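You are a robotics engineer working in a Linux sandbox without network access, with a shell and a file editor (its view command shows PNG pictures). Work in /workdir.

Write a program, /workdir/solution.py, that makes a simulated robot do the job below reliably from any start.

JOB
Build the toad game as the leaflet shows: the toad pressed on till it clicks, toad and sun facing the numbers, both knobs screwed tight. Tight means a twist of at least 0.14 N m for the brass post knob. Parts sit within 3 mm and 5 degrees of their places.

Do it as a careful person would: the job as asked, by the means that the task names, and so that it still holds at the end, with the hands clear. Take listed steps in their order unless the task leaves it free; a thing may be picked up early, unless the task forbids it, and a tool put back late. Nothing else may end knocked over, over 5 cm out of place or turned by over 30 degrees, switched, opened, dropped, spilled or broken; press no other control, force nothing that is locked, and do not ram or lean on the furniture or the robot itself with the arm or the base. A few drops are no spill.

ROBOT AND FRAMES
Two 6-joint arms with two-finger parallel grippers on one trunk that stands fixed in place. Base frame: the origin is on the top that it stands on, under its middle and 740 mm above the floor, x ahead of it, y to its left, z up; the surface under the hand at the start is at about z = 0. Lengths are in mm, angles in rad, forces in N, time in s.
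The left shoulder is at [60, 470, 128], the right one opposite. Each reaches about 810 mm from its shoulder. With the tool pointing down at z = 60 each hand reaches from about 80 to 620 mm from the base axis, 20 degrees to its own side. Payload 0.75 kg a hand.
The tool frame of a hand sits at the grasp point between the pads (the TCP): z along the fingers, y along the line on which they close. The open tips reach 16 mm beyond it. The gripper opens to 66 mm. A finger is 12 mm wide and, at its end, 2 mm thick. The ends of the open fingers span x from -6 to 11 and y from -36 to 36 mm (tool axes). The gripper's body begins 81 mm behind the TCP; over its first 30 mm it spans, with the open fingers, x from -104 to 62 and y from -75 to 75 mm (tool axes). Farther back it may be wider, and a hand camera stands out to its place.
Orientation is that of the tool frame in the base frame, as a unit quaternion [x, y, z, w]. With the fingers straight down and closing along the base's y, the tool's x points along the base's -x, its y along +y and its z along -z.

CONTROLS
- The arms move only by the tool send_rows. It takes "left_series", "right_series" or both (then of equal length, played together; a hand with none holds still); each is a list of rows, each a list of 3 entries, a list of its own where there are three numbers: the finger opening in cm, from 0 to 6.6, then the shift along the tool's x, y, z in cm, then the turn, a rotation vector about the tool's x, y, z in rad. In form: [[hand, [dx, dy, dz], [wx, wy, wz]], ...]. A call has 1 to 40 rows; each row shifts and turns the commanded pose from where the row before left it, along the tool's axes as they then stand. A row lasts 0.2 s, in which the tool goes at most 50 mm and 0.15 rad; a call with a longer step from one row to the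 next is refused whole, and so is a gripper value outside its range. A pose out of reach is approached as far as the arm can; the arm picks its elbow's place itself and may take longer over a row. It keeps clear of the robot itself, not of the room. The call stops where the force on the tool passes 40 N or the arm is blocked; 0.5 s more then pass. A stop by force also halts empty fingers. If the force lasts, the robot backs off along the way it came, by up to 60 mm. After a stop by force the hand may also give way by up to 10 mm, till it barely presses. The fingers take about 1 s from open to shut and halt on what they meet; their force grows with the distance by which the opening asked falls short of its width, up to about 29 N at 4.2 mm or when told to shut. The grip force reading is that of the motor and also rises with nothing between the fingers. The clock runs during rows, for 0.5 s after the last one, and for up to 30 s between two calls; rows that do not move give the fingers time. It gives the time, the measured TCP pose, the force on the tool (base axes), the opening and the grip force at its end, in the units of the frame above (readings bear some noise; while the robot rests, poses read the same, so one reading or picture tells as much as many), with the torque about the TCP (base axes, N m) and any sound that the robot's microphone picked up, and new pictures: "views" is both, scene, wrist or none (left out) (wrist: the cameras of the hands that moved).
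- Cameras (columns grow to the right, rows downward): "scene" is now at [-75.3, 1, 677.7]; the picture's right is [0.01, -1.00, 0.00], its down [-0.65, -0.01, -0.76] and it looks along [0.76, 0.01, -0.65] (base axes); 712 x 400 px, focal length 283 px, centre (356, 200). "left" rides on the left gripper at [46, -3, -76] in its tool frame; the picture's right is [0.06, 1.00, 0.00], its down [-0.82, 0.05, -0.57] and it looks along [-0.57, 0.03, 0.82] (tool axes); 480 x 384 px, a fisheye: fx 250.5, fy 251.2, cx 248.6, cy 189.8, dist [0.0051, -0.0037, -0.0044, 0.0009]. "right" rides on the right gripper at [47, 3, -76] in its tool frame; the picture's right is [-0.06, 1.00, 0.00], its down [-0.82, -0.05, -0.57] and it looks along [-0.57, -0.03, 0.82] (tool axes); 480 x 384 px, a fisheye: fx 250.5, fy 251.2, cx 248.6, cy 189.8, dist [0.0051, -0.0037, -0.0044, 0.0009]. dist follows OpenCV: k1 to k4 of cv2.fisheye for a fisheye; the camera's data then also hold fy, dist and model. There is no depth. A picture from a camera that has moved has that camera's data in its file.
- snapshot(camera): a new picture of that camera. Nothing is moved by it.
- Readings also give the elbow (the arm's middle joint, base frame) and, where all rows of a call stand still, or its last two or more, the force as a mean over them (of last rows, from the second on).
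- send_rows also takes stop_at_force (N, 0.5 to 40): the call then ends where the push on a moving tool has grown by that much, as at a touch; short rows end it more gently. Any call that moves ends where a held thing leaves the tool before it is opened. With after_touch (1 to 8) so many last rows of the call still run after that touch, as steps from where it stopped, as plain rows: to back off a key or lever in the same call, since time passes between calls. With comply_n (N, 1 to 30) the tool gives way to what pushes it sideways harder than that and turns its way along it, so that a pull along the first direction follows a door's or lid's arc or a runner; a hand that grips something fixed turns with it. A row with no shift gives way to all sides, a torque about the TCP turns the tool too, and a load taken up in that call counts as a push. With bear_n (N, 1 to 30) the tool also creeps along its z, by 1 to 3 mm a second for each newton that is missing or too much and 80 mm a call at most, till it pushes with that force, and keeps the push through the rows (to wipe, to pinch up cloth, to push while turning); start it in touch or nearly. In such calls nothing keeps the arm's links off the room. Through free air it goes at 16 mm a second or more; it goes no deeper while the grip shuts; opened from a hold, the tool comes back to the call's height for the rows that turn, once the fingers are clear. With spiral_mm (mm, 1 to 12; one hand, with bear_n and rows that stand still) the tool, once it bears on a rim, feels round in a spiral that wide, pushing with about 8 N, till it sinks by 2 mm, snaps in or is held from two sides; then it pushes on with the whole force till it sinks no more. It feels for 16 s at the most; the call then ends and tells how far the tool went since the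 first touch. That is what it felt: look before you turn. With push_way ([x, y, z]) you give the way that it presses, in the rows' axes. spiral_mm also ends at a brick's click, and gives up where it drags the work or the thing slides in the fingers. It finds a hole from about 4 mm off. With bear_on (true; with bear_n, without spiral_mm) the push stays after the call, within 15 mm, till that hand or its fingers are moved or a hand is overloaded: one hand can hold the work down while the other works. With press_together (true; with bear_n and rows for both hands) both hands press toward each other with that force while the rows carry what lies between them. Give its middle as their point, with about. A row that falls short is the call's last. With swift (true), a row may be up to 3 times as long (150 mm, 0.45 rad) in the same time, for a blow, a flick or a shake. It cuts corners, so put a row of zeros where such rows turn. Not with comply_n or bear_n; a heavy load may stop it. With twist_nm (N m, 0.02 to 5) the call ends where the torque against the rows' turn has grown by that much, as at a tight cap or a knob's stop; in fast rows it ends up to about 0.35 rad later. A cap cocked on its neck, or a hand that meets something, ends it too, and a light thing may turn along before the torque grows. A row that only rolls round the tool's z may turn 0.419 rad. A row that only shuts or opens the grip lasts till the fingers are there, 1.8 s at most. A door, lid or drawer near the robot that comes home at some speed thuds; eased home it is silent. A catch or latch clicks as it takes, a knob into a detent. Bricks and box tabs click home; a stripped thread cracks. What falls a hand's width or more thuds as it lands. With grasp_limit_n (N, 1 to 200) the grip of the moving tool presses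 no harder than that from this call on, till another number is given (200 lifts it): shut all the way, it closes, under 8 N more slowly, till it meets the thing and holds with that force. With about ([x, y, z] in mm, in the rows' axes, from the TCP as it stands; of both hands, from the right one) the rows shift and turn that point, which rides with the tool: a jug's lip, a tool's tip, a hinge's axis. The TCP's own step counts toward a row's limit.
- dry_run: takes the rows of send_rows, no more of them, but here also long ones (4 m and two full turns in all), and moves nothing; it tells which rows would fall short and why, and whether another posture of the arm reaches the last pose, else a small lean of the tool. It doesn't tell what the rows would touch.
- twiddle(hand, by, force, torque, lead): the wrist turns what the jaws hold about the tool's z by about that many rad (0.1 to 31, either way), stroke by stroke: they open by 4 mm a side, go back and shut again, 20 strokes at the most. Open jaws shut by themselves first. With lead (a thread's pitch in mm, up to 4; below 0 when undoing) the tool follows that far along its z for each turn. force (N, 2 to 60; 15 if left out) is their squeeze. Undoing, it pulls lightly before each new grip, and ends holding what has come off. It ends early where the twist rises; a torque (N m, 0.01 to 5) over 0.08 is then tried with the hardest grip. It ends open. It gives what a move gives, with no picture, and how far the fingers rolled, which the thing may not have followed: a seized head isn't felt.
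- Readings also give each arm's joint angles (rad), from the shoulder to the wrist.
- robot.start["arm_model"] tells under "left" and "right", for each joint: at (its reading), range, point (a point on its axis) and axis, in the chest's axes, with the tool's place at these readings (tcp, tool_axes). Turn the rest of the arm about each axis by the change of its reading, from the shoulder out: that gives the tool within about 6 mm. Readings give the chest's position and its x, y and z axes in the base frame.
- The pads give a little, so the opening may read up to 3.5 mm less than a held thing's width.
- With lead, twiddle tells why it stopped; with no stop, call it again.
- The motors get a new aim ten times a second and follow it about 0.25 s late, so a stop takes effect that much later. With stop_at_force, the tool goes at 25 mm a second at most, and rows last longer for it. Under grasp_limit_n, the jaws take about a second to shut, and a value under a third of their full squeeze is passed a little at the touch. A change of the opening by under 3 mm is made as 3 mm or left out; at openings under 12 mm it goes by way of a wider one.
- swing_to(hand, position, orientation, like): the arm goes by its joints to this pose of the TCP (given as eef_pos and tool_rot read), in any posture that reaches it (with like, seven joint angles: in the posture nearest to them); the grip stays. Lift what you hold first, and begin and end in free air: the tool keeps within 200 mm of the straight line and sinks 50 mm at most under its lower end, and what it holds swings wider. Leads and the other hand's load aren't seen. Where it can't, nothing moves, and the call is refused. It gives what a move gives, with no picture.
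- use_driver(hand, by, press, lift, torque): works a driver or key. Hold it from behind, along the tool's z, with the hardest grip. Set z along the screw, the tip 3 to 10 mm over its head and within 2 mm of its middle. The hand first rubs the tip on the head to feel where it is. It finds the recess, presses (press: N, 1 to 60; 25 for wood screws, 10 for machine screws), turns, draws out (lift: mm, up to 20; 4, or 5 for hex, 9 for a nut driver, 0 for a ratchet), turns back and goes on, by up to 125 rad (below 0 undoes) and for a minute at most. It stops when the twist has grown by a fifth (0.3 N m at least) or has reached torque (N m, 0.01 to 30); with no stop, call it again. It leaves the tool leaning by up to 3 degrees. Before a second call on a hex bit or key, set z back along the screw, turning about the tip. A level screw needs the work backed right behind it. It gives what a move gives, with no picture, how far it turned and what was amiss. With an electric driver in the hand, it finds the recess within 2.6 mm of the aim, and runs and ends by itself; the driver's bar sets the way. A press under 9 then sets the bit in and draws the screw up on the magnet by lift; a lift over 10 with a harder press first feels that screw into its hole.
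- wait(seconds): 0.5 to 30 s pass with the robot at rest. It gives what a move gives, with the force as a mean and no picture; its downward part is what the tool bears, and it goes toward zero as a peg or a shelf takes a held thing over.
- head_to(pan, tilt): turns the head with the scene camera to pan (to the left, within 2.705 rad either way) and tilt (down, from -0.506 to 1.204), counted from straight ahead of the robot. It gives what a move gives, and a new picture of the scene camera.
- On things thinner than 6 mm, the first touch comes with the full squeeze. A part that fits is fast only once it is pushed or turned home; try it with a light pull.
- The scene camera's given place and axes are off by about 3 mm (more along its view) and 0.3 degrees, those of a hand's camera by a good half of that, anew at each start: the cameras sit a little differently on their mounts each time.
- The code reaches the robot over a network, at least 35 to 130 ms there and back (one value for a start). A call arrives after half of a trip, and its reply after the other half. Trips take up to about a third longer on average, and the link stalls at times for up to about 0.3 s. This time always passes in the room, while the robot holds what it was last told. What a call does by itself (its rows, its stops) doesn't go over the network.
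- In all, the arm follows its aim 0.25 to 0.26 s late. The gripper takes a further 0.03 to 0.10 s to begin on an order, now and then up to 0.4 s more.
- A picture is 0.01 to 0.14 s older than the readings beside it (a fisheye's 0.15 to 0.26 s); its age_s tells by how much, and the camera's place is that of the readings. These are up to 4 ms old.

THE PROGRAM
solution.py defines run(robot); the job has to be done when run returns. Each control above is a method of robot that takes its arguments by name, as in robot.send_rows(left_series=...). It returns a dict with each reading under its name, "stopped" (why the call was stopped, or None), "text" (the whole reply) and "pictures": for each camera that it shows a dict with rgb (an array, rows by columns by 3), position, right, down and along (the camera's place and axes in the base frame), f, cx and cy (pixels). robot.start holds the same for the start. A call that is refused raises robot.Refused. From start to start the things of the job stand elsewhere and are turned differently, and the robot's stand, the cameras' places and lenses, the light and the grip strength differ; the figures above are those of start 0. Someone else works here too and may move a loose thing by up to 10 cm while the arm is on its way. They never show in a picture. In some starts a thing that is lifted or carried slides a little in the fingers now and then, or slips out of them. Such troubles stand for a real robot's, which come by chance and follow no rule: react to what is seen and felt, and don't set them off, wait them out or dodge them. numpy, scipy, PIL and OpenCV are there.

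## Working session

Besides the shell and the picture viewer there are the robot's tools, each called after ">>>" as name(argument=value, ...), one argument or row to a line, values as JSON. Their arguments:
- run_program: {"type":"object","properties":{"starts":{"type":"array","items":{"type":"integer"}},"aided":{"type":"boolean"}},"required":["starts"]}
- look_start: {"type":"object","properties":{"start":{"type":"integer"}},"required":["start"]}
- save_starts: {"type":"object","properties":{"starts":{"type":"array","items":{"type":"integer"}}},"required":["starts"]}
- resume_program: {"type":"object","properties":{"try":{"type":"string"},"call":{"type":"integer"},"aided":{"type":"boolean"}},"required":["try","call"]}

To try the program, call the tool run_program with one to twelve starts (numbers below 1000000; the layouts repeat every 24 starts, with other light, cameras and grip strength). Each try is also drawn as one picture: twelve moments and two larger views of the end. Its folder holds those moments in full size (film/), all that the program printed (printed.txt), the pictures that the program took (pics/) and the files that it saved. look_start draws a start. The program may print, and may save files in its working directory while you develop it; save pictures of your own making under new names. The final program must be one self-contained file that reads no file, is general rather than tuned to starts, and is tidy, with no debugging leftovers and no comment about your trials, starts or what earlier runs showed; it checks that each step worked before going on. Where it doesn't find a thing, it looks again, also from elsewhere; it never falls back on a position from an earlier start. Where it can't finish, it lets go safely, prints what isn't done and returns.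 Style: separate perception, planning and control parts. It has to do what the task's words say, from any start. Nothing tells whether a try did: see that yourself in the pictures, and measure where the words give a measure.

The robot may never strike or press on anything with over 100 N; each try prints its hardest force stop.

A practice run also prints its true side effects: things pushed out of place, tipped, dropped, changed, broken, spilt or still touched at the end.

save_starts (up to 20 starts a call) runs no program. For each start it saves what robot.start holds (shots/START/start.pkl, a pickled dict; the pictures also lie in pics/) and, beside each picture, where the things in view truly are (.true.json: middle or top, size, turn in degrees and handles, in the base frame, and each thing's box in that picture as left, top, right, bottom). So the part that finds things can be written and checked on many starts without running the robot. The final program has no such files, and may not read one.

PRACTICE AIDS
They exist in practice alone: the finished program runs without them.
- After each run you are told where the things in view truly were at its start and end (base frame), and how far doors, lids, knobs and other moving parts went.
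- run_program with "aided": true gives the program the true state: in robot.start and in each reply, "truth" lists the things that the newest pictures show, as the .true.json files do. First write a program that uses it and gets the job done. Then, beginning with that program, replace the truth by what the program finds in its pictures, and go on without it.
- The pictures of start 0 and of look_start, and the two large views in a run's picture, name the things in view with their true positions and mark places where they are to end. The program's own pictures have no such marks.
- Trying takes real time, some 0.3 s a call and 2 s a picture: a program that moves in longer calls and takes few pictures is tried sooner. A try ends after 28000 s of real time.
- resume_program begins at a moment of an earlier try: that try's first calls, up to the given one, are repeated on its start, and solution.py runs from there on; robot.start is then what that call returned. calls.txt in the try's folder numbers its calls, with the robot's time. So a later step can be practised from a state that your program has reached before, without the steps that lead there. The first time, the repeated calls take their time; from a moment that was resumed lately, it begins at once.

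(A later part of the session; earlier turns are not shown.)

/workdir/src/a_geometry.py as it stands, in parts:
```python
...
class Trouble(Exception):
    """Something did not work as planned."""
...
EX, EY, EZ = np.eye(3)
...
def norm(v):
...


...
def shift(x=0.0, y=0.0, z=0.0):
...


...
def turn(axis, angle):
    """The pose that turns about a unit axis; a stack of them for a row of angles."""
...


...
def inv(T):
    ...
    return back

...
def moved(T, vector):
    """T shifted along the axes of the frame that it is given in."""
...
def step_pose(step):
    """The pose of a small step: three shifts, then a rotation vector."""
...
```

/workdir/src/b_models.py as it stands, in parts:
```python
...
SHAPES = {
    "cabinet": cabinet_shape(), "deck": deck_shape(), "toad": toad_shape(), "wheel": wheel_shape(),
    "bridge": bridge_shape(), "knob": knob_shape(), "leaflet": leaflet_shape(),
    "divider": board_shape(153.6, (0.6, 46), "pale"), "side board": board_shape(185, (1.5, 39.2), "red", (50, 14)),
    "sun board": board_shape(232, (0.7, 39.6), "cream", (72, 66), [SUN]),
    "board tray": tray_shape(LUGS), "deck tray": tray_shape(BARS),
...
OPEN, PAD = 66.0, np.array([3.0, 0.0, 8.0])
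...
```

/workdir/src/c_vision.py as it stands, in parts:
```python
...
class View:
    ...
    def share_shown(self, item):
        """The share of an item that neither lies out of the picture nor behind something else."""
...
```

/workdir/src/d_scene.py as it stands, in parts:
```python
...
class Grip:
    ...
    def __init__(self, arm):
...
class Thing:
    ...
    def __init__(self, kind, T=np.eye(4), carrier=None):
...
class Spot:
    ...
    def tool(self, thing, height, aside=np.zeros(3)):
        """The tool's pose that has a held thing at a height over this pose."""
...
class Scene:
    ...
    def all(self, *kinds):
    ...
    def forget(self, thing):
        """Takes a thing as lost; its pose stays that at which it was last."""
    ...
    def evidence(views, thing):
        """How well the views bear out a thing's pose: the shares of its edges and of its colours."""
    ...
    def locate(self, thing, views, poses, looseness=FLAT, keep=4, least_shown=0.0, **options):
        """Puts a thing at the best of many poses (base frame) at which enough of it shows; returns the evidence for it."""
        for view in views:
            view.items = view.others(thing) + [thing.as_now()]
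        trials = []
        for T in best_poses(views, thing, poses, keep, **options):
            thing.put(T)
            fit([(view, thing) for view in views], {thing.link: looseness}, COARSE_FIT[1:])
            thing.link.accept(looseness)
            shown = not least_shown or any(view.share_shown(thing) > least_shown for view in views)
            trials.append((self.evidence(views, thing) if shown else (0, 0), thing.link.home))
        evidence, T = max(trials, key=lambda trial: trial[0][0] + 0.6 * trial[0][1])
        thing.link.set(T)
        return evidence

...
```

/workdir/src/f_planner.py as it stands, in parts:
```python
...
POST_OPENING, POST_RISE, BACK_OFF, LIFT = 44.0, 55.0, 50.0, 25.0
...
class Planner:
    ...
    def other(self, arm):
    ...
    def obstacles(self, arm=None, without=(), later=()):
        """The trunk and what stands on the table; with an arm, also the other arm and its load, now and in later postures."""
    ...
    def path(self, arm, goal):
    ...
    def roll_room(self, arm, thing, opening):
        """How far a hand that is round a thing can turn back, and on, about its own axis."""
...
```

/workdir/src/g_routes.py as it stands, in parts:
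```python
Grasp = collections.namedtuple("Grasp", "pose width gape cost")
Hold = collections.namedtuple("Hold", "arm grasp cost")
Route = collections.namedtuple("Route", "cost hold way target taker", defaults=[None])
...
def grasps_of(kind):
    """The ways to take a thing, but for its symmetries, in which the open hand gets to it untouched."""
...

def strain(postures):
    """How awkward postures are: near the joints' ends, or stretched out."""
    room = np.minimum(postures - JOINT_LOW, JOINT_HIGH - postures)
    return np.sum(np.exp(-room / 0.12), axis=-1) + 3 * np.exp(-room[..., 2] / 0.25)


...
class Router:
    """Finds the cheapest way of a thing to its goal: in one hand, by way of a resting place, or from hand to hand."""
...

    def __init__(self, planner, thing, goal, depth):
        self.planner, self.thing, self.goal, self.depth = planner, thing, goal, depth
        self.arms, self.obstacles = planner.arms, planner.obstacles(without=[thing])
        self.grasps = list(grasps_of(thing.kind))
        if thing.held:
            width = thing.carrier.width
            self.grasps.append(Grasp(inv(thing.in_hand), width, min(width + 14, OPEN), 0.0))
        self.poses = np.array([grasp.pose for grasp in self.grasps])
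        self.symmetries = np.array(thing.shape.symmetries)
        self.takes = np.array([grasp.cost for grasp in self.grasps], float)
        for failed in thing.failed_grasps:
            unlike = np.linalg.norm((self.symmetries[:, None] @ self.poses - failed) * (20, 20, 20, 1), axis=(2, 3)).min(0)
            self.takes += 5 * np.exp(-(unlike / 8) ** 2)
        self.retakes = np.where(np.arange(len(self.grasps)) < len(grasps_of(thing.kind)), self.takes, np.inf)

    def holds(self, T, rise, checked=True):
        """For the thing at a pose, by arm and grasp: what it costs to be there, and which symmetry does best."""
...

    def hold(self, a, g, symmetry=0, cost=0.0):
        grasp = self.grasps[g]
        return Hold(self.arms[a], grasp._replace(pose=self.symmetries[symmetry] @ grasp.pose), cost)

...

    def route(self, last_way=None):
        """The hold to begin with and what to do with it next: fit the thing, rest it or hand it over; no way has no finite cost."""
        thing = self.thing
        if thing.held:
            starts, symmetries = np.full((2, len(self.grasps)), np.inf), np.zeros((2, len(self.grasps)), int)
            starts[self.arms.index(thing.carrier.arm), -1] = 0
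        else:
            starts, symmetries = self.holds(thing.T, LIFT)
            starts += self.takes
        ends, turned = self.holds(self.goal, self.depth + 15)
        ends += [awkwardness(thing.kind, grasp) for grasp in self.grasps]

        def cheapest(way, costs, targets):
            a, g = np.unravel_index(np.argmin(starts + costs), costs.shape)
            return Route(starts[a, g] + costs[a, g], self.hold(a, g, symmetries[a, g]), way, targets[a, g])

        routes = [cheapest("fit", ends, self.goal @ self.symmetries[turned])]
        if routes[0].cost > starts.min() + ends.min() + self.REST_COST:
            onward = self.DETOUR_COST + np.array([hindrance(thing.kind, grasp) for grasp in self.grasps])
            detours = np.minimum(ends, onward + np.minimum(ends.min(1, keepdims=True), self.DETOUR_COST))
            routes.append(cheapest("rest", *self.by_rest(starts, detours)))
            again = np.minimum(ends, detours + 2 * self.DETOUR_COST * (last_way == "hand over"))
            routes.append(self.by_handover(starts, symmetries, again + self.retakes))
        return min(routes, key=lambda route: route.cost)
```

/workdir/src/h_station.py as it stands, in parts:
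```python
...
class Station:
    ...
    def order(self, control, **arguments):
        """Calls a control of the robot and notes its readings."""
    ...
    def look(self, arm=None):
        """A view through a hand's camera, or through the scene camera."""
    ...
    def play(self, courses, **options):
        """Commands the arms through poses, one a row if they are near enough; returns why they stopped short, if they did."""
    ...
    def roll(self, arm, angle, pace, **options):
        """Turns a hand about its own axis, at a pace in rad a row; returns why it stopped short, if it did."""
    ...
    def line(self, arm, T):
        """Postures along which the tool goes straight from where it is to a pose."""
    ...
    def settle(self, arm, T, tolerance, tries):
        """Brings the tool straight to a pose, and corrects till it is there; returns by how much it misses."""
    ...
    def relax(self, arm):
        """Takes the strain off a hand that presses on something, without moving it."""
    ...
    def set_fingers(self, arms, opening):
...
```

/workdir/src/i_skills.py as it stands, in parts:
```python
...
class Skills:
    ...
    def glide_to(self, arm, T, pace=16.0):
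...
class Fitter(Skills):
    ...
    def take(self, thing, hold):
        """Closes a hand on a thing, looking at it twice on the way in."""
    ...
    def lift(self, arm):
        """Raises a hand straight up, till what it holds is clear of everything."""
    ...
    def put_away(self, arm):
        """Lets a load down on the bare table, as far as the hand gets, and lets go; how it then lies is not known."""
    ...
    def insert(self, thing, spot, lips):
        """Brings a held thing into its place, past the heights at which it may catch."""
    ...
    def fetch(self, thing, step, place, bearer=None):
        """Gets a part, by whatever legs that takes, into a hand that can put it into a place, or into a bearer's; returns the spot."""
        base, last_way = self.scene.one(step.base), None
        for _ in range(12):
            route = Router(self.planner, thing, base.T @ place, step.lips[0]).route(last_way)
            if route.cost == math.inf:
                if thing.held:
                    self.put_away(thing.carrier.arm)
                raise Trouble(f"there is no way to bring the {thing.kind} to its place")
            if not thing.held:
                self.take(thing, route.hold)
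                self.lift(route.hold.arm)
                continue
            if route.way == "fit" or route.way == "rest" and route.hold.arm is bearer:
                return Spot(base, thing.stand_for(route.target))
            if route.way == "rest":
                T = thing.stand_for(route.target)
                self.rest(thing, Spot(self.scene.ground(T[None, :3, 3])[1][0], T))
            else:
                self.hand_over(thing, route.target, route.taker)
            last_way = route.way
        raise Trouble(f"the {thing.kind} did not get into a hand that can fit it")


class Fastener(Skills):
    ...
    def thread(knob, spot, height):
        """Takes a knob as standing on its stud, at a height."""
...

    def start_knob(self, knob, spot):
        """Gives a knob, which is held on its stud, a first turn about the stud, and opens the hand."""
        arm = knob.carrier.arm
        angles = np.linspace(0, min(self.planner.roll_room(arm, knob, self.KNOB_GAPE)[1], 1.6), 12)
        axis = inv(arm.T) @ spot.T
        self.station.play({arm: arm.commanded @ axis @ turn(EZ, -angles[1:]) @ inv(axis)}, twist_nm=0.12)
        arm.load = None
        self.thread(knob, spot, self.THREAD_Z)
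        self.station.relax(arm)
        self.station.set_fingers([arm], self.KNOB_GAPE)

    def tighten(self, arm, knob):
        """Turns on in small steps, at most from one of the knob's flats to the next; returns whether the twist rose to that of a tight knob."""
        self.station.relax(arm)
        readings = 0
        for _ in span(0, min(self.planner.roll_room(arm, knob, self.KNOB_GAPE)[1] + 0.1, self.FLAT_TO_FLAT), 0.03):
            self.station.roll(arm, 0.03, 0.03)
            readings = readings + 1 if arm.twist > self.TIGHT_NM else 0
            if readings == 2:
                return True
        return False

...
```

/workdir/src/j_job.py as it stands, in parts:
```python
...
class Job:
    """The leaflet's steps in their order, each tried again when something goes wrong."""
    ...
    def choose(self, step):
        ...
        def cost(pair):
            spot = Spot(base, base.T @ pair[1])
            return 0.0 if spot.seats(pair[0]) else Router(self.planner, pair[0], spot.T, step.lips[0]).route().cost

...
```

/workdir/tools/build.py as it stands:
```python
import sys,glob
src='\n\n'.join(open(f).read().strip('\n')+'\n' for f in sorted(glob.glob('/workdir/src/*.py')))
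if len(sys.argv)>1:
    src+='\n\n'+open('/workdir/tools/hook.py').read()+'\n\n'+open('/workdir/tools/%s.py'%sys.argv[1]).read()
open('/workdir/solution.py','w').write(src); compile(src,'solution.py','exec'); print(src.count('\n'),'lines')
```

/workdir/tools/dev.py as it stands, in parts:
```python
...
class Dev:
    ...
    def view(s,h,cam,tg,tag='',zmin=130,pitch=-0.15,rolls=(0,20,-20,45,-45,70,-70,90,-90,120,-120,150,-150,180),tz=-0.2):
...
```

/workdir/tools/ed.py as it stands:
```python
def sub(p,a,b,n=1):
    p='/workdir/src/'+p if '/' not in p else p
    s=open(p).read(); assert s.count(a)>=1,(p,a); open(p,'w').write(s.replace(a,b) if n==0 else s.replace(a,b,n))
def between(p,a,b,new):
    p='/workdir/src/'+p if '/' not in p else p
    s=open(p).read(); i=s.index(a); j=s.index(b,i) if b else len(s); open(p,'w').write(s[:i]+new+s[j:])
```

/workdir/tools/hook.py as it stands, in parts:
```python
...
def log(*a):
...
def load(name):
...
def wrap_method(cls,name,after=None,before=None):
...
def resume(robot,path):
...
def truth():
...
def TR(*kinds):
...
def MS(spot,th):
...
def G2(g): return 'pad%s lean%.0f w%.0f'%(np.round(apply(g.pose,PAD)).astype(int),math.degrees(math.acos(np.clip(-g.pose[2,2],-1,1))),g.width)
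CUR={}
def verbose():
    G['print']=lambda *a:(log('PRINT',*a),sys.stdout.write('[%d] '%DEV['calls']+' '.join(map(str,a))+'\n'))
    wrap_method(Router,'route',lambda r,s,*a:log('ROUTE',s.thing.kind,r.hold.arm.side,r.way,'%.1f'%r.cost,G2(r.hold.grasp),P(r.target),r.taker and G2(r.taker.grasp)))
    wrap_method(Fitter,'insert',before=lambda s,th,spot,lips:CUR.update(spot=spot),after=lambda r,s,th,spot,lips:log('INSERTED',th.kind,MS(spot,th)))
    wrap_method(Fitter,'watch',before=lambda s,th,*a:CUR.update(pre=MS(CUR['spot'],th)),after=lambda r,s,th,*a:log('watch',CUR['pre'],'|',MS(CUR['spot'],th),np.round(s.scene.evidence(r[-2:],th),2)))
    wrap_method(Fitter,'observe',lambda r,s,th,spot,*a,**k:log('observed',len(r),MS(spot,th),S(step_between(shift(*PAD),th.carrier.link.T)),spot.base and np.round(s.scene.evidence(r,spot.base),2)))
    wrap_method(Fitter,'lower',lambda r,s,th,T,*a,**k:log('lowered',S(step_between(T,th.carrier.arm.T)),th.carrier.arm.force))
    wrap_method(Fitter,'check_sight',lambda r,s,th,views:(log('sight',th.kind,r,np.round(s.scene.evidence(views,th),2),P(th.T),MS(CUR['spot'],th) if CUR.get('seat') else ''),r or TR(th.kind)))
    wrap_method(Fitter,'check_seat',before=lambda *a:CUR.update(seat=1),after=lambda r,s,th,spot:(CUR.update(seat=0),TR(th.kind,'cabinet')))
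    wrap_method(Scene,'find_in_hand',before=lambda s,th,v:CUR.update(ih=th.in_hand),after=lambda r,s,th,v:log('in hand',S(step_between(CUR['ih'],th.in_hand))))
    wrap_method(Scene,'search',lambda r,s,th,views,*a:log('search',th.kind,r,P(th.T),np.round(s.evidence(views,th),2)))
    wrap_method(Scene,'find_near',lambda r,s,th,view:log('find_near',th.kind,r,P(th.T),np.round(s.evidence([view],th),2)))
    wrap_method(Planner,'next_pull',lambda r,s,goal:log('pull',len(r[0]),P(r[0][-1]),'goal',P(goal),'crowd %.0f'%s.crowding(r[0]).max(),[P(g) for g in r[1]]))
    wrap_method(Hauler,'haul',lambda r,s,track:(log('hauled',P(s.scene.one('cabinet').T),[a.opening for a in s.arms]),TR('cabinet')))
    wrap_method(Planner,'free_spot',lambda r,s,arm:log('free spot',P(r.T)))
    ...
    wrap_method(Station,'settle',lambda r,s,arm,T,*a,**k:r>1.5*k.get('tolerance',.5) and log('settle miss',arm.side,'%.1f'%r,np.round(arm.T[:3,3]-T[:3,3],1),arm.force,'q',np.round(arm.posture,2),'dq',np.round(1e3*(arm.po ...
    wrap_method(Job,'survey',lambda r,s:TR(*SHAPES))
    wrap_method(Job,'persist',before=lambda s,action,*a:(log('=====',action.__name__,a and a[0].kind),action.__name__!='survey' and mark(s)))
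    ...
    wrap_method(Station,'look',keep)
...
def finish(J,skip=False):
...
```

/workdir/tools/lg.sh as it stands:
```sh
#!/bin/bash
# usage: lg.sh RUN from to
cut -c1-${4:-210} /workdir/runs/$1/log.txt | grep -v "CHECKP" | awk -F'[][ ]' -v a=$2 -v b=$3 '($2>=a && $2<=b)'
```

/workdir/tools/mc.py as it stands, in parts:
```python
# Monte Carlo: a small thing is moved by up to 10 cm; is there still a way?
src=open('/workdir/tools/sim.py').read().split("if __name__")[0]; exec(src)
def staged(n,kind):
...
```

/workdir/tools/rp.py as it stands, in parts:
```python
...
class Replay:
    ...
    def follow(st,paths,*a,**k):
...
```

```bash
cd /workdir; python3 - <<'E'
import sys; sys.path.insert(0,'/workdir/tools')
from ed import *
sub('d_scene.py','''            shown = not least_shown or any(view.share_shown(thing) > least_shown for view in views)
            trials.append((self.evidence(views, thing) if shown else (0, 0), thing.link.home))''',
'''            shown = not least_shown or any(view.share_shown(thing) > least_shown for view in views)
            alone = all(norm(other.middle - thing.middle) > 12 for other in self.all(thing.kind) if other is not thing)
            trials.append((self.evidence(views, thing) if shown and alone else (0, 0), thing.link.home))''')
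sub('g_routes.py','''def strain(postures):''','''def tight_grasps(kind, random):
    """Many grasps for a thing in a tight spot: a little off the usual ones, and with the fingers less open."""
    usual, grasps = grasps_of(kind), []
    for k in random.integers(len(usual), size=6000 // len(SHAPES[kind].symmetries)):
        step = random.uniform((-2, 0, -3.5, -0.14, -0.26, -0.14), (2, 0, 0, 0.14, 0.26, 0.14))
        T, width, gape, cost = usual[k]
        grasps.append(Grasp(T @ shift(*PAD) @ step_pose(step) @ shift(*-PAD), width, min(width + 10, gape), cost + 8 * norm(step[[3, 5]])))
    return grasps


def strain(postures):''')
sub('g_routes.py','''    def __init__(self, planner, thing, goal, depth):
        self.planner, self.thing, self.goal, self.depth = planner, thing, goal, depth
        self.arms, self.obstacles = planner.arms, planner.obstacles(without=[thing])
        self.grasps = list(grasps_of(thing.kind))
''','''    def __init__(self, planner, thing, grasps=None):
        self.planner, self.thing, self.arms, self.obstacles = planner, thing, planner.arms, planner.obstacles(without=[thing])
        self.grasps = list(grasps or grasps_of(thing.kind))
''')
sub('g_routes.py','''np.arange(len(self.grasps)) < len(grasps_of(thing.kind)), self.takes''','''np.arange(len(self.grasps)) < len(self.grasps) - thing.held, self.takes''')
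sub('g_routes.py','''    def route(self, last_way=None):
        """The hold to begin with and what to do with it next: fit the thing, rest it or hand it over; no way has no finite cost."""
''','''    def any_hold(self):
        """The cheapest hold on a thing that lies about, wherever it may lead."""
        costs, symmetries = self.holds(self.thing.T, LIFT)
        a, g = np.unravel_index(np.argmin(costs + self.takes), costs.shape)
        if costs[a, g] == np.inf:
            raise Trouble(f"no hand gets at the {self.thing.kind}")
        return self.hold(a, g, symmetries[a, g])

    def route(self, goal, depth, last_way=None):
        """The hold to begin with and what to do with it next: fit the thing, rest it or hand it over; no way has no finite cost."""
''')
sub('g_routes.py','self.holds(self.goal, self.depth + 15)','self.holds(goal, depth + 15)')
sub('g_routes.py','self.goal @ self.symmetries[turned]','goal @ self.symmetries[turned]')
sub('g_routes.py','''    def hold(self, a, g, symmetry=0, cost=0.0):
        grasp = self.grasps[g]
        return Hold(self.arms[a], grasp._replace(pose=self.symmetries[symmetry] @ grasp.pose), cost)''','''    def hold(self, a, g, symmetry):
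        grasp = self.grasps[g]
        return Hold(self.arms[a], grasp._replace(pose=self.symmetries[symmetry] @ grasp.pose))''')
sub('g_routes.py','"Hold", "arm grasp cost"','"Hold", "arm grasp"')
sub('j_job.py','Router(self.planner, pair[0], spot.T, step.lips[0]).route().cost','Router(self.planner, pair[0]).route(spot.T, step.lips[0]).cost')
between('i_skills.py','''            route = Router(self.planner, thing, base.T''','''            if route.way == "fit" or''','''            route = Router(self.planner, thing).route(base.T @ place, step.lips[0], last_way)
            if not thing.held:
                hold = route.hold if route.cost < math.inf else Router(self.planner, thing, tight_grasps(thing.kind, self.planner.random)).any_hold()
                self.take(thing, hold)
                self.lift(hold.arm)
                continue
            if route.cost == math.inf:
                self.put_away(thing.carrier.arm)
                raise Trouble(f"there is no way to bring the {thing.kind} to its place")
''')
between('i_skills.py','''    def start_knob(self''','''    def tighten(self''','''    def start_knob(self, knob, spot):
        """Presses a knob, which is held on its stud, down and turns it; opens the hand once a light pull shows that the thread has taken."""
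        arm, station = knob.carrier.arm, self.station
        angles = np.linspace(0, min(self.planner.roll_room(arm, knob, self.KNOB_GAPE)[1], 2.0), 14)
        axis = inv(arm.T) @ spot.T
        station.play({arm: arm.commanded @ axis @ shift(z=-2.5) @ turn(EZ, -angles) @ inv(axis)}, twist_nm=0.15)
        station.relax(arm)
        height = arm.T[2, 3]
        station.follow({arm: station.line(arm, moved(arm.T, 4.5 * EZ))}, 3.0, free=False)
        if arm.T[2, 3] > height + 2.6:
            station.roll(arm, -angles[-1] - 0.2, 0.2)
            raise Trouble("the knob's thread did not take")
        station.relax(arm)
        arm.load = None
        self.thread(knob, spot, self.THREAD_Z)
        station.set_fingers([arm], self.KNOB_GAPE)

''')
E
grep -n "Router(\|\.route(\|Hold(" src/*.py tools/sim.py tools/mc.py tools/rp.py tools/hook.py | cut -c1-200; sed -n '/def fetch/,/raise Trouble(f"the {thing.kind} did not get into/p' src/i_skills.py
cat > /tmp/k1.py <<'E'
exec(open('/workdir/tools/mv.py').read())
J=load('/workdir/runs/057_start231/c1159'); sc=J.scene
k=[t for t in sc.all('knob') if not t.link.pinned][0]
for _ in range(4):
    t=time.time(); R=Router(J.planner,k,tight_grasps('knob',J.planner.random)); h=R.any_hold(); print(h.arm.side,G2(h.grasp),np.round((k.T@h.grasp.pose)[:3,:3].T,2).tolist(),time.time()-t, np.isfinite(R.holds(k.T,LIFT)[0]).sum())
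E
python3 /tmp/k1.py
```

```text
src/g_routes.py:147:        return Hold(self.arms[a], grasp._replace(pose=self.symmetries[symmetry] @ grasp.pose))
src/i_skills.py:413:            route = Router(self.planner, thing).route(base.T @ place, step.lips[0], last_way)
src/i_skills.py:415:                hold = route.hold if route.cost < math.inf else Router(self.planner, thing, tight_grasps(thing.kind, self.planner.random)).any_hold()
src/j_job.py:37:            return 0.0 if spot.seats(pair[0]) else Router(self.planner, pair[0]).route(spot.T, step.lips[0]).cost
tools/mc.py:30:            r=Router(J.planner,th,J.scene.one(st.base).T@st.places[-1],st.lips[0]); s=(r.holds(th.T,LIFT)[0]+r.takes).min()
    def fetch(self, thing, step, place, bearer=None):
        """Gets a part, by whatever legs that takes, into a hand that can put it into a place, or into a bearer's; returns the spot."""
        base, last_way = self.scene.one(step.base), None
        for _ in range(12):
            route = Router(self.planner, thing).route(base.T @ place, step.lips[0], last_way)
            if not thing.held:
                hold = route.hold if route.cost < math.inf else Router(self.planner, thing, tight_grasps(thing.kind, self.planner.random)).any_hold()
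                self.take(thing, hold)
                self.lift(hold.arm)
                continue
            if route.cost == math.inf:
                self.put_away(thing.carrier.arm)
                raise Trouble(f"there is no way to bring the {thing.kind} to its place")
            if route.way == "fit" or route.way == "rest" and route.hold.arm is bearer:
                return Spot(base, thing.stand_for(route.target))
            if route.way == "rest":
                T = thing.stand_for(route.target)
                self.rest(thing, Spot(self.scene.ground(T[None, :3, 3])[1][0], T))
            else:
                self.hand_over(thing, route.target, route.taker)
            last_way = route.way
        raise Trouble(f"the {thing.kind} did not get into a hand that can fit it")
right pad[-1  0  6] lean114 w25 [[0.17, -0.93, -0.31], [-0.98, -0.19, 0.05], [-0.11, 0.3, -0.95]] 0.3244137763977051 10
right pad[-1  0  3] lean115 w25 [[0.22, -0.92, -0.33], [-0.96, -0.26, 0.09], [-0.17, 0.3, -0.94]] 0.2672414779663086 8
right pad[-2  0  5] lean118 w25 [[0.1, -0.92, -0.37], [-0.99, -0.14, 0.08], [-0.13, 0.36, -0.92]] 0.267183780670166 6
right pad[-3  0  3] lean108 w25 [[0.19, -0.96, -0.21], [-0.97, -0.21, 0.08], [-0.12, 0.19, -0.97]] 0.24047327041625977 7
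```

```bash
cd /workdir; sed -i 's/size=6000 \/\//size=18000 \/\//' src/g_routes.py; sed -i 's/r=Router(J.planner,th,J.scene.one(st.base).T@st.places\[-1\],st.lips\[0\]);/r=Router(J.planner,th);/; s/r\.route()/r.route(J.scene.one(st.base).T@st.places[-1],st.lips[0])/' tools/mc.py; grep -n "route" tools/mc.py | cut -c1-220
python3 - <<'E'
import sys; sys.path.insert(0,'/workdir/tools')
from ed import *
sub('/workdir/tools/hook.py',"    wrap_method(Job,'survey'","""    def _fol(r,s,paths,pace=32.0,*a,**k):
        if pace==3.0: arm=list(paths)[0]; log('slow follow rise %.1f'%(arm.T[2,3]-CUR['z']),arm.force)
    wrap_method(Station,'follow',_fol,before=lambda s,paths,*a,**k:CUR.update(z=list(paths)[0].T[2,3]))
    wrap_method(Router,'any_hold',lambda r,s:log('TIGHT',r.arm.side,G2(r.grasp)))
    wrap_method(Job,'survey'""")
E
cat > tools/x_thr.py <<'E'
verbose(); Job.ATTEMPTS=5
N=[0]
def spoil(s,knob,spot):
    N[0]+=1; arm=knob.carrier.arm
    if N[0]==1:
        s.station.relax(arm); s.station.settle(arm,spot.tool(knob,12),0.5,3); log('SPOILT',MS(spot,knob))
    if N[0]==2:
        s.station.relax(arm); s.glide_to(arm,spot.tool(knob,20)); s.glide_to(arm,moved(spot.tool(knob,20),np.array([62,-34,0]))); s.glide_to(arm,moved(arm.T,np.array([0,0,-6]))); log('DROP')
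        s.station.set_fingers([arm],38); arm.load=None; s.scene.forget(knob); s.station.order('wait',seconds=2); s.station.look(arm); log([t for t in truth() if 'knob' in t['name']]); raise Trouble('dropped')
wrap_method(Fastener,'start_knob',before=spoil)
@guarded
def run(robot):
    J=resume(robot,'057_start231/c1090'); finish(J,True); TR('knob')
E
python3 tools/build.py x_thr
```

```text
3076 lines
```

>>> resume_program(
  try="057_start231",
  call=1090,
  aided=true,
)

```text
start 231: the program ran to its end; ended at 2128 s after 309 calls; force stops 0; side effects: none; picture: runs/059_start231/film.png
truly, at the start (base frame, mm): toad game cabinet middle [483.0, 47.0, 59.0], turned 16.0 degrees; cream sun board middle [404.0, 351.0, 58.0], turned 91.0 degrees; red side board middle [450.0, 352.0, 32.0], turned 91.0 degrees; red side board middle [496.0, 353.0, 32.0], turned 91.0 degrees; pale divider middle [542.0, 354.0, 28.0], turned 91.0 degrees; pale divider middle [588.0, 355.0, 28.0], turned 91.0 degrees; green deck middle [470.0, -245.0, 40.0], turned 90.0 degrees; yellow paddle wheel middle [540.0, -397.0, 11.0], turned 18.0 degrees; chrome bridge middle [643.0, 296.0, 23.0], turned 91.0 degrees; chrome bridge middle [691.0, 374.0, 22.0], turned 177.0 degrees; brass toad middle [619.0, -163.0, 34.0], turned 90.0 degrees; brass post knob middle [590.0, -345.0, 14.0], turned 90.0 degrees; brass post knob middle [608.0, -293.0, 14.0], turned 55.0 degrees; toad game leaflet middle [200.0, -37.0, 133.0], turned 92.0 degrees; grey parts tray middle [520.0, -245.0, 12.0], turned 90.0 degrees
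truly, at the end (base frame, mm): toad game cabinet middle [441.0, 30.0, 59.0], turned 98.0 degrees; cream sun board middle [343.0, 16.0, 119.0], turned 98.0 degrees; red side board middle [423.0, 150.0, 93.0], turned -172.0 degrees; red side board middle [460.0, -91.0, 93.0], turned 8.0 degrees; green deck middle [442.0, 31.0, 75.0], turned 98.0 degrees; yellow paddle wheel middle [487.0, 36.0, 84.0], turned 99.0 degrees; chrome bridge middle [476.0, 106.0, 84.0], turned 98.0 degrees; chrome bridge middle [497.0, -32.0, 84.0], turned 99.0 degrees; brass toad middle [416.0, 27.0, 95.0], turned 96.0 degrees; brass post knob middle [360.0, -108.0, 115.0], turned 145.0 degrees; brass post knob middle [324.0, 138.0, 115.0], turned 133.0 degrees; grey parts tray middle [525.0, 358.0, 10.0], turned 90.0 degrees; grey parts tray middle [522.0, -250.0, 12.0], turned 90.0 degrees
[1165] Trouble: the knob's thread did not take.
[1204] Trouble: dropped.
[1274] Trouble: the knob slipped out of the right hand.
[1399] open {} calls 1399 t 2128 real 1014
```

```bash
cd /workdir; tools/lg.sh 059_start231 1135 1400 210 | grep -v "slow swing"
```

```text
[1145 1670 111] watch x -0.4..-0.4 y 0.7..0.7 z 14.3..14.3 | x -0.4..-0.2 y 0.4..0.5 z 14.9..14.9 [0.71 0.91]
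[1150 1674 119] lowered (0.01 0.57 -3.59 | 0.40 -0.07 -0.24) [4.6 5.7 1.8]
[1154 1677 125] watch x -0.0..-0.0 y 0.3..0.3 z 8.6..8.6 | x -0.4..-0.2 y -0.1..0.1 z 7.4..7.4 [0.76 0.91]
[1158 1680 131] lowered (-0.17 0.40 -4.06 | 0.37 -0.21 -0.46) [3.6 4.5 4.4]
[1158 1680 131] INSERTED knob x -0.0..-0.0 y -0.1..0.0 z 7.1..7.1
[1161 1683 135] SPOILT x -0.2..-0.2 y -0.1..-0.1 z 11.6..11.6
[1164 1691 144] slow follow rise 3.5 [ 0.6 -0.2 -3.6]
[1165 1694 147] PRINT Trouble: the knob's thread did not take.
[1168 1695 150] table [('cabinet', 0.91), ('deck tray', 0.95), ('leaflet', 0.81), ('board tray', 0.94)]
[1168 1695 151] ROUTE knob right fit 0.3 pad[-4  2 14] lean6 w24 (329.1 -73.9 106.0 | -0.0 0.0 45.9) None
[1171 1700 157] sight knob True [0.76 0.94] (330.4 -74.9 132.1 | -1.6 -2.0 46.1) 
[1177 1708 172] in hand (0.00 0.00 0.00 | 0.00 0.00 0.00)
[1177 1708 173] sight knob True [0.66 0.91] (330.2 -74.3 131.7 | -1.6 -2.3 45.9) 
[1177 1708 173] observed 3 x -0.2..0.2 y -1.8..-1.6 z 25.6..25.7 (-2.26 0.29 3.09 | 4.73 -4.02 -0.32) [0.83 0.77]
[1183 1716 186] watch x 0.0..0.1 y 0.7..0.7 z 15.7..15.7 | x -0.4..-0.3 y 0.7..0.8 z 17.1..17.1 [0.76 0.91]
[1189 1722 195] lowered (-0.55 0.23 -2.54 | -0.13 -0.06 -0.03) [4.9 6.9 0. ]
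[1193 1725 202] watch x 0.4..0.5 y -0.2..-0.2 z 7.6..7.6 | x -0.6..-0.4 y -0.3..-0.2 z 8.4..8.4 [0.74 0.94]
[1196 1728 210] lowered (0.09 -0.14 -4.32 | -0.12 -0.46 -0.35) [-5.8 -8.5  2.9]
[1196 1728 210] INSERTED knob x -0.2..-0.2 y -0.4..-0.4 z 7.3..7.3
[1200 1732 227] DROP
[1204 1737 234] [{'name': 'brass post knob', 'centre': [399.0, -109.0, 121.0], 'size': [27.0, 27.0, 18.0], 'yaw': 127.0, 'tilt': 0, 'foot_top_z': [112.0, 131.0]}, {'name': 'brass post knob', 'centre': [337.0, 1
[1204 1737 234] PRINT Trouble: dropped.
[1205 1737 237] table [('cabinet', 0.54), ('deck tray', 0.92), ('leaflet', 0.75), ('board tray', 0.93)]
[1209 1745 248] search knob True (386.6 -111.3 116.5 | 10.2 11.6 44.1) [0.82 0.97]
[1212 1756 267] search knob False (386.3 -111.4 117.3 | 11.8 11.6 44.3) [0.6  0.82]
[1215 1771 291] search knob True (386.8 -109.9 113.8 | 11.8 0.1 54.1) [0.65 0.87]
[1218 1789 321] search knob True (388.8 -111.2 111.6 | 2.9 2.2 42.4) [0.75 0.93]
[1218 1789 322] ROUTE knob right fit 1.6 pad[-2 -3 10] lean0 w25 (339.7 -78.4 106.0 | -0.0 -0.0 33.1) None
[1222 1813 345] sight knob True [0.76 0.92] (386.4 -110.0 116.6 | 2.5 1.7 42.4) 
[1225 1819 353] sight knob True [0.75 0.92] (386.5 -110.5 116.4 | 1.8 1.6 42.3) 
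[1229 1826 360] fingers 0 [24.1]
[1232 1829 370] sight knob True [0.79 0.94] (379.9 -106.2 133.3 | -1.4 3.8 42.8) 
[1232 1829 370] ROUTE knob right fit 0.7 pad[-2 -3 12] lean4 w24 (349.1 -83.5 106.0 | -0.0 -0.0 -10.4) None
[1236 1835 390] settle miss right 2.3 [-0.3 -1.3 -6.6] [ -2.5  -2.9 -11.4] q [ 0.93  0.41  1.28 -0.02  1.43  0.07] dq [-0. 12.  3. -3.  4. -3.] bias [-3. 11. 14. -3.  1. -0.]
[1238 1836 397] sight knob True [0.79 0.93] (347.8 -87.0 124.8 | -1.2 -0.3 -11.2) 
[1244 1851 454] in hand (2.31 0.41 -12.23 | -30.07 7.21 -26.86)
[1244 1851 455] sight knob True [0.56 0.79] (347.4 -87.9 117.4 | -31.0 -2.2 -38.2) 
[1244 1851 455] observed 3 x -4.7..-2.6 y 1.0..5.2 z 10.1..11.4 (-0.51 -0.31 4.73 | 1.77 2.33 -0.36) [0.74 0.74]
[1252 1875 525] settle miss right 1.2 [-1.   0.3 -3.3] [  4.2   6.7 -16.7] q [ 0.74  0.12  1.8   0.51  0.84 -0.92] dq [ 2.  7. -0. -3.  2. -5.] bias [  5.  26.  11. -10.  -1.  -6.]
[1256 1877 538] in hand (0.00 0.00 0.00 | 0.00 0.00 0.00)
[1256 1877 539] sight knob True [0.79 0.9 ] (352.8 -95.0 112.9 | -1.6 -1.0 -5.7) 
[1256 1877 539] watch x -1.2..-1.2 y -0.0..0.1 z 11.5..11.5 | x 0.6..0.7 y -0.7..-0.5 z 6.8..6.8 [0.79 0.9 ]
[1262 1888 569] lowered (1.60 -0.93 -1.34 | 0.06 0.28 -0.13) [ 7.   7.  -9.3]
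[1266 1890 579] watch x 0.8..0.8 y -2.2..-2.2 z 5.0..5.0 | x 0.7..0.8 y -1.8..-1.5 z 7.2..7.2 [0.79 0.91]
[1270 1894 590] lowered (2.81 -2.20 -2.35 | 0.23 0.02 -0.37) [ 3.1  1.5 -6. ]
[1270 1894 590] INSERTED knob x 2.1..2.1 y -3.8..-3.8 z 3.0..3.0
[1273 1902 614] slow follow rise 6.1 [  2.9   2.7 -15.8]
[1274 1904 619] REPLY send_rows stopped in row 4 (right hand): the held thing left the tool; the commanded pose is now the measured one | ["right joints allow a turn about the tool's z of: [1.745, -4.189]", 'st
[1274 1904 619] PRINT Trouble: the knob slipped out of the right hand.
[1283 1916 631] table [('cabinet', 0.78), ('deck tray', 0.9), ('leaflet', 0.67), ('board tray', 0.95)]
[1286 1921 642] search knob True (404.9 15.8 83.5 | 61.8 81.4 -25.0) [0.75 0.82]
[1289 1932 656] search knob False (403.6 18.0 81.0 | 66.7 81.7 -19.8) [0.55 0.73]
[1293 1947 676] search knob True (351.4 -106.6 111.3 | 6.4 -8.0 89.6) [0.77 0.93]
[1296 1959 699] search knob True (352.4 -110.6 111.3 | 1.5 5.8 78.1) [0.78 0.91]
[1307 1994 731] fingers 0 [24.3]
[1312 2001 749] stroke False 6.1 False
[1312 2001 749]   true knob [324.0, 138.0, 115.0] 133.0 0 [106.0, 125.0] believed (317.2 136.2 106.0 | 0.0 0.0 98.0) [317. 136. 115.]
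[1312 2001 749]   true knob [360.0, -108.0, 120.0] 78.0 0 [111.0, 129.0] believed (352.1 -110.5 112.1 | 0.0 0.0 98.0) [ 352. -111.  121.]
[1318 2008 758] fingers 0 [24.1]
[1322 2015 774] stroke False 5.3 False
[1322 2015 774]   true knob [324.0, 138.0, 115.0] 133.0 0 [106.0, 125.0] believed (317.2 136.2 106.0 | 0.0 0.0 98.0) [317. 136. 115.]
[1322 2015 774]   true knob [360.0, -108.0, 119.0] 165.0 0 [110.0, 129.0] believed (352.0 -110.5 111.3 | 0.0 0.0 98.0) [ 352. -110.  121.]
[1327 2021 781] fingers 0 [24.3]
[1331 2028 796] stroke False 4.4 False
[1331 2028 796]   true knob [324.0, 138.0, 115.0] 133.0 0 [106.0, 125.0] believed (317.3 136.2 106.0 | 0.0 0.0 98.0) [317. 136. 115.]
[1331 2028 796]   true knob [360.0, -108.0, 119.0] -105.0 0 [109.0, 128.0] believed (352.1 -110.5 110.4 | 0.0 0.0 98.0) [ 352. -111.  120.]
[1336 2035 803] fingers 0 [24.8]
[1340 2042 823] stroke False 3.8 False
[1340 2042 823]   true knob [324.0, 138.0, 115.0] 133.0 0 [106.0, 125.0] believed (317.2 136.2 106.0 | 0.0 0.0 98.0) [317. 136. 115.]
[1340 2042 823]   true knob [360.0, -108.0, 118.0] -15.0 0 [109.0, 127.0] believed (352.0 -110.4 109.8 | 0.0 0.0 98.0) [ 352. -110.  119.]
[1345 2048 831] fingers 0 [24.8]
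[1349 2058 861] stroke False 3.0 False
[1349 2058 861]   true knob [324.0, 138.0, 115.0] 133.0 0 [106.0, 125.0] believed (317.1 136.2 106.0 | 0.0 0.0 98.0) [317. 136. 115.]
[1349 2058 861]   true knob [360.0, -108.0, 117.0] 76.0 0 [108.0, 126.0] believed (352.0 -110.6 109.0 | 0.0 0.0 98.0) [ 352. -111.  118.]
[1353 2064 868] fingers 0 [24.8]
[1357 2074 902] stroke False 2.5 False
[1357 2074 902]   true knob [324.0, 138.0, 115.0] 133.0 0 [106.0, 125.0] believed (317.2 136.2 106.0 | 0.0 0.0 98.0) [317. 136. 115.]
[1357 2074 902]   true knob [360.0, -108.0, 116.0] 166.0 0 [107.0, 126.0] believed (352.1 -110.4 108.5 | 0.0 0.0 98.0) [ 352. -110.  118.]
[1363 2082 911] fingers 0 [25.0]
[1367 2091 944] stroke False 1.5 False
[1367 2091 944]   true knob [324.0, 138.0, 115.0] 133.0 0 [106.0, 125.0] believed (317.2 136.2 106.0 | 0.0 0.0 98.0) [317. 136. 115.]
[1367 2091 944]   true knob [360.0, -108.0, 116.0] -104.0 0 [106.0, 125.0] believed (352.1 -110.6 107.5 | 0.0 0.0 98.0) [ 352. -111.  117.]
[1372 2097 952] fingers 0 [25.6]
[1374 2102 966] REPLY send_rows stopped in row 15 (right hand): the torque grew by the amount asked; the commanded pose is now the measured one | ["right joints allow a turn about the tool's z of: [3.665, -2.26
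[1378 2105 975] tighten True 0.22
[1380 2106 979] stroke True 0.9 False
[1380 2106 979]   true knob [324.0, 138.0, 115.0] 133.0 0 [106.0, 125.0] believed (317.2 136.3 106.0 | 0.0 0.0 98.0) [317. 136. 115.]
[1380 2106 979]   true knob [360.0, -108.0, 115.0] 150.0 0 [106.0, 125.0] believed (352.1 -110.4 106.9 | 0.0 0.0 98.0) [ 352. -110.  116.]
[1386 2112 986] fingers 0 [24.5]
[1388 2114 992] REPLY send_rows stopped in row 4 (right hand): the torque grew by the amount asked; the commanded pose is now the measured one | ["right joints allow a turn about the tool's z of: [4.363, -1.571
[1393 2118 1004] tighten True 0.25
[1395 2119 1008] stroke True 0.4 True
[1395 2119 1008]   true knob [324.0, 138.0, 115.0] 133.0 0 [106.0, 125.0] believed (317.1 135.9 106.0 | 0.0 0.0 98.2) [317. 136. 115.]
[1395 2119 1008]   true knob [360.0, -108.0, 115.0] 145.0 0 [106.0, 125.0] believed (352.7 -110.8 106.4 | 0.0 0.0 98.2) [ 353. -111.  116.]
[1398 2123 1010] ===== clear_hands ()
[1399 2128 1014] PRINT open {} calls 1399 t 2128 real 1014
[1399 2128 1014]   true knob [324.0, 138.0, 115.0] 133.0 0 [106.0, 125.0] believed (317.1 135.9 106.0 | 0.0 0.0 98.2) [317. 136. 115.]
[1399 2128 1014]   true knob [360.0, -108.0, 115.0] 145.0 0 [106.0, 125.0] believed (352.7 -110.7 106.0 | 0.0 0.0 98.2) [ 353. -111.  115.]
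```

```bash
cd /workdir; ls src tools; wc -l src/*; ls runs | tail -20
```

```text
src:
a_geometry.py
b_models.py
c_vision.py
d_scene.py
e_kinematics.py
f_planner.py
g_routes.py
h_station.py
i_skills.py
j_job.py

tools:
__pycache__
all.sh
build.py
crop.py
dev.py
ed.py
hook.py
kin.py
lg.sh
m1.py
m2.py
m3.py
m4.py
m5.py
m6.py
m7.py
m8.py
mc.py
mm.py
mont.py
mv.py
old_geometry.py
old_vision.py
plot.py
rp.py
sim.py
t1.py
t10.py
t11.py
t12.py
t13.py
t14.py
t15.py
t16.py
t17.py
t18.py
t19.py
t2.py
t20.py
t21.py
t22.py
t23.py
t24.py
t25.py
t26.py
t27.py
t28.py
t3.py
t30.py
t4.py
t5.py
t6.py
t7.py
t8.py
t9.py
tab.py
x_drag.py
x_err.py
x_fit.py
x_fric.py
x_full.py
x_haul.py
x_k2.py
x_k3.py
x_knob.py
x_lag.py
x_model.py
x_near.py
x_r.py
x_survey.py
x_thr.py
x_wig.py
   300 src/a_geometry.py
   208 src/b_models.py
   390 src/c_vision.py
   359 src/d_scene.py
   149 src/e_kinematics.py
   236 src/f_planner.py
   262 src/g_routes.py
   313 src/h_station.py
   534 src/i_skills.py
   122 src/j_job.py
  2873 total
053_start199
053_start200
053_start203
053_start205
053_start206
053_start207
053_start212
053_start213
053_start214
054_start212
055_start212
056_start212
057_start216
057_start222
057_start227
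057_start230
057_start231
057_start237
058_start231
059_start231
```

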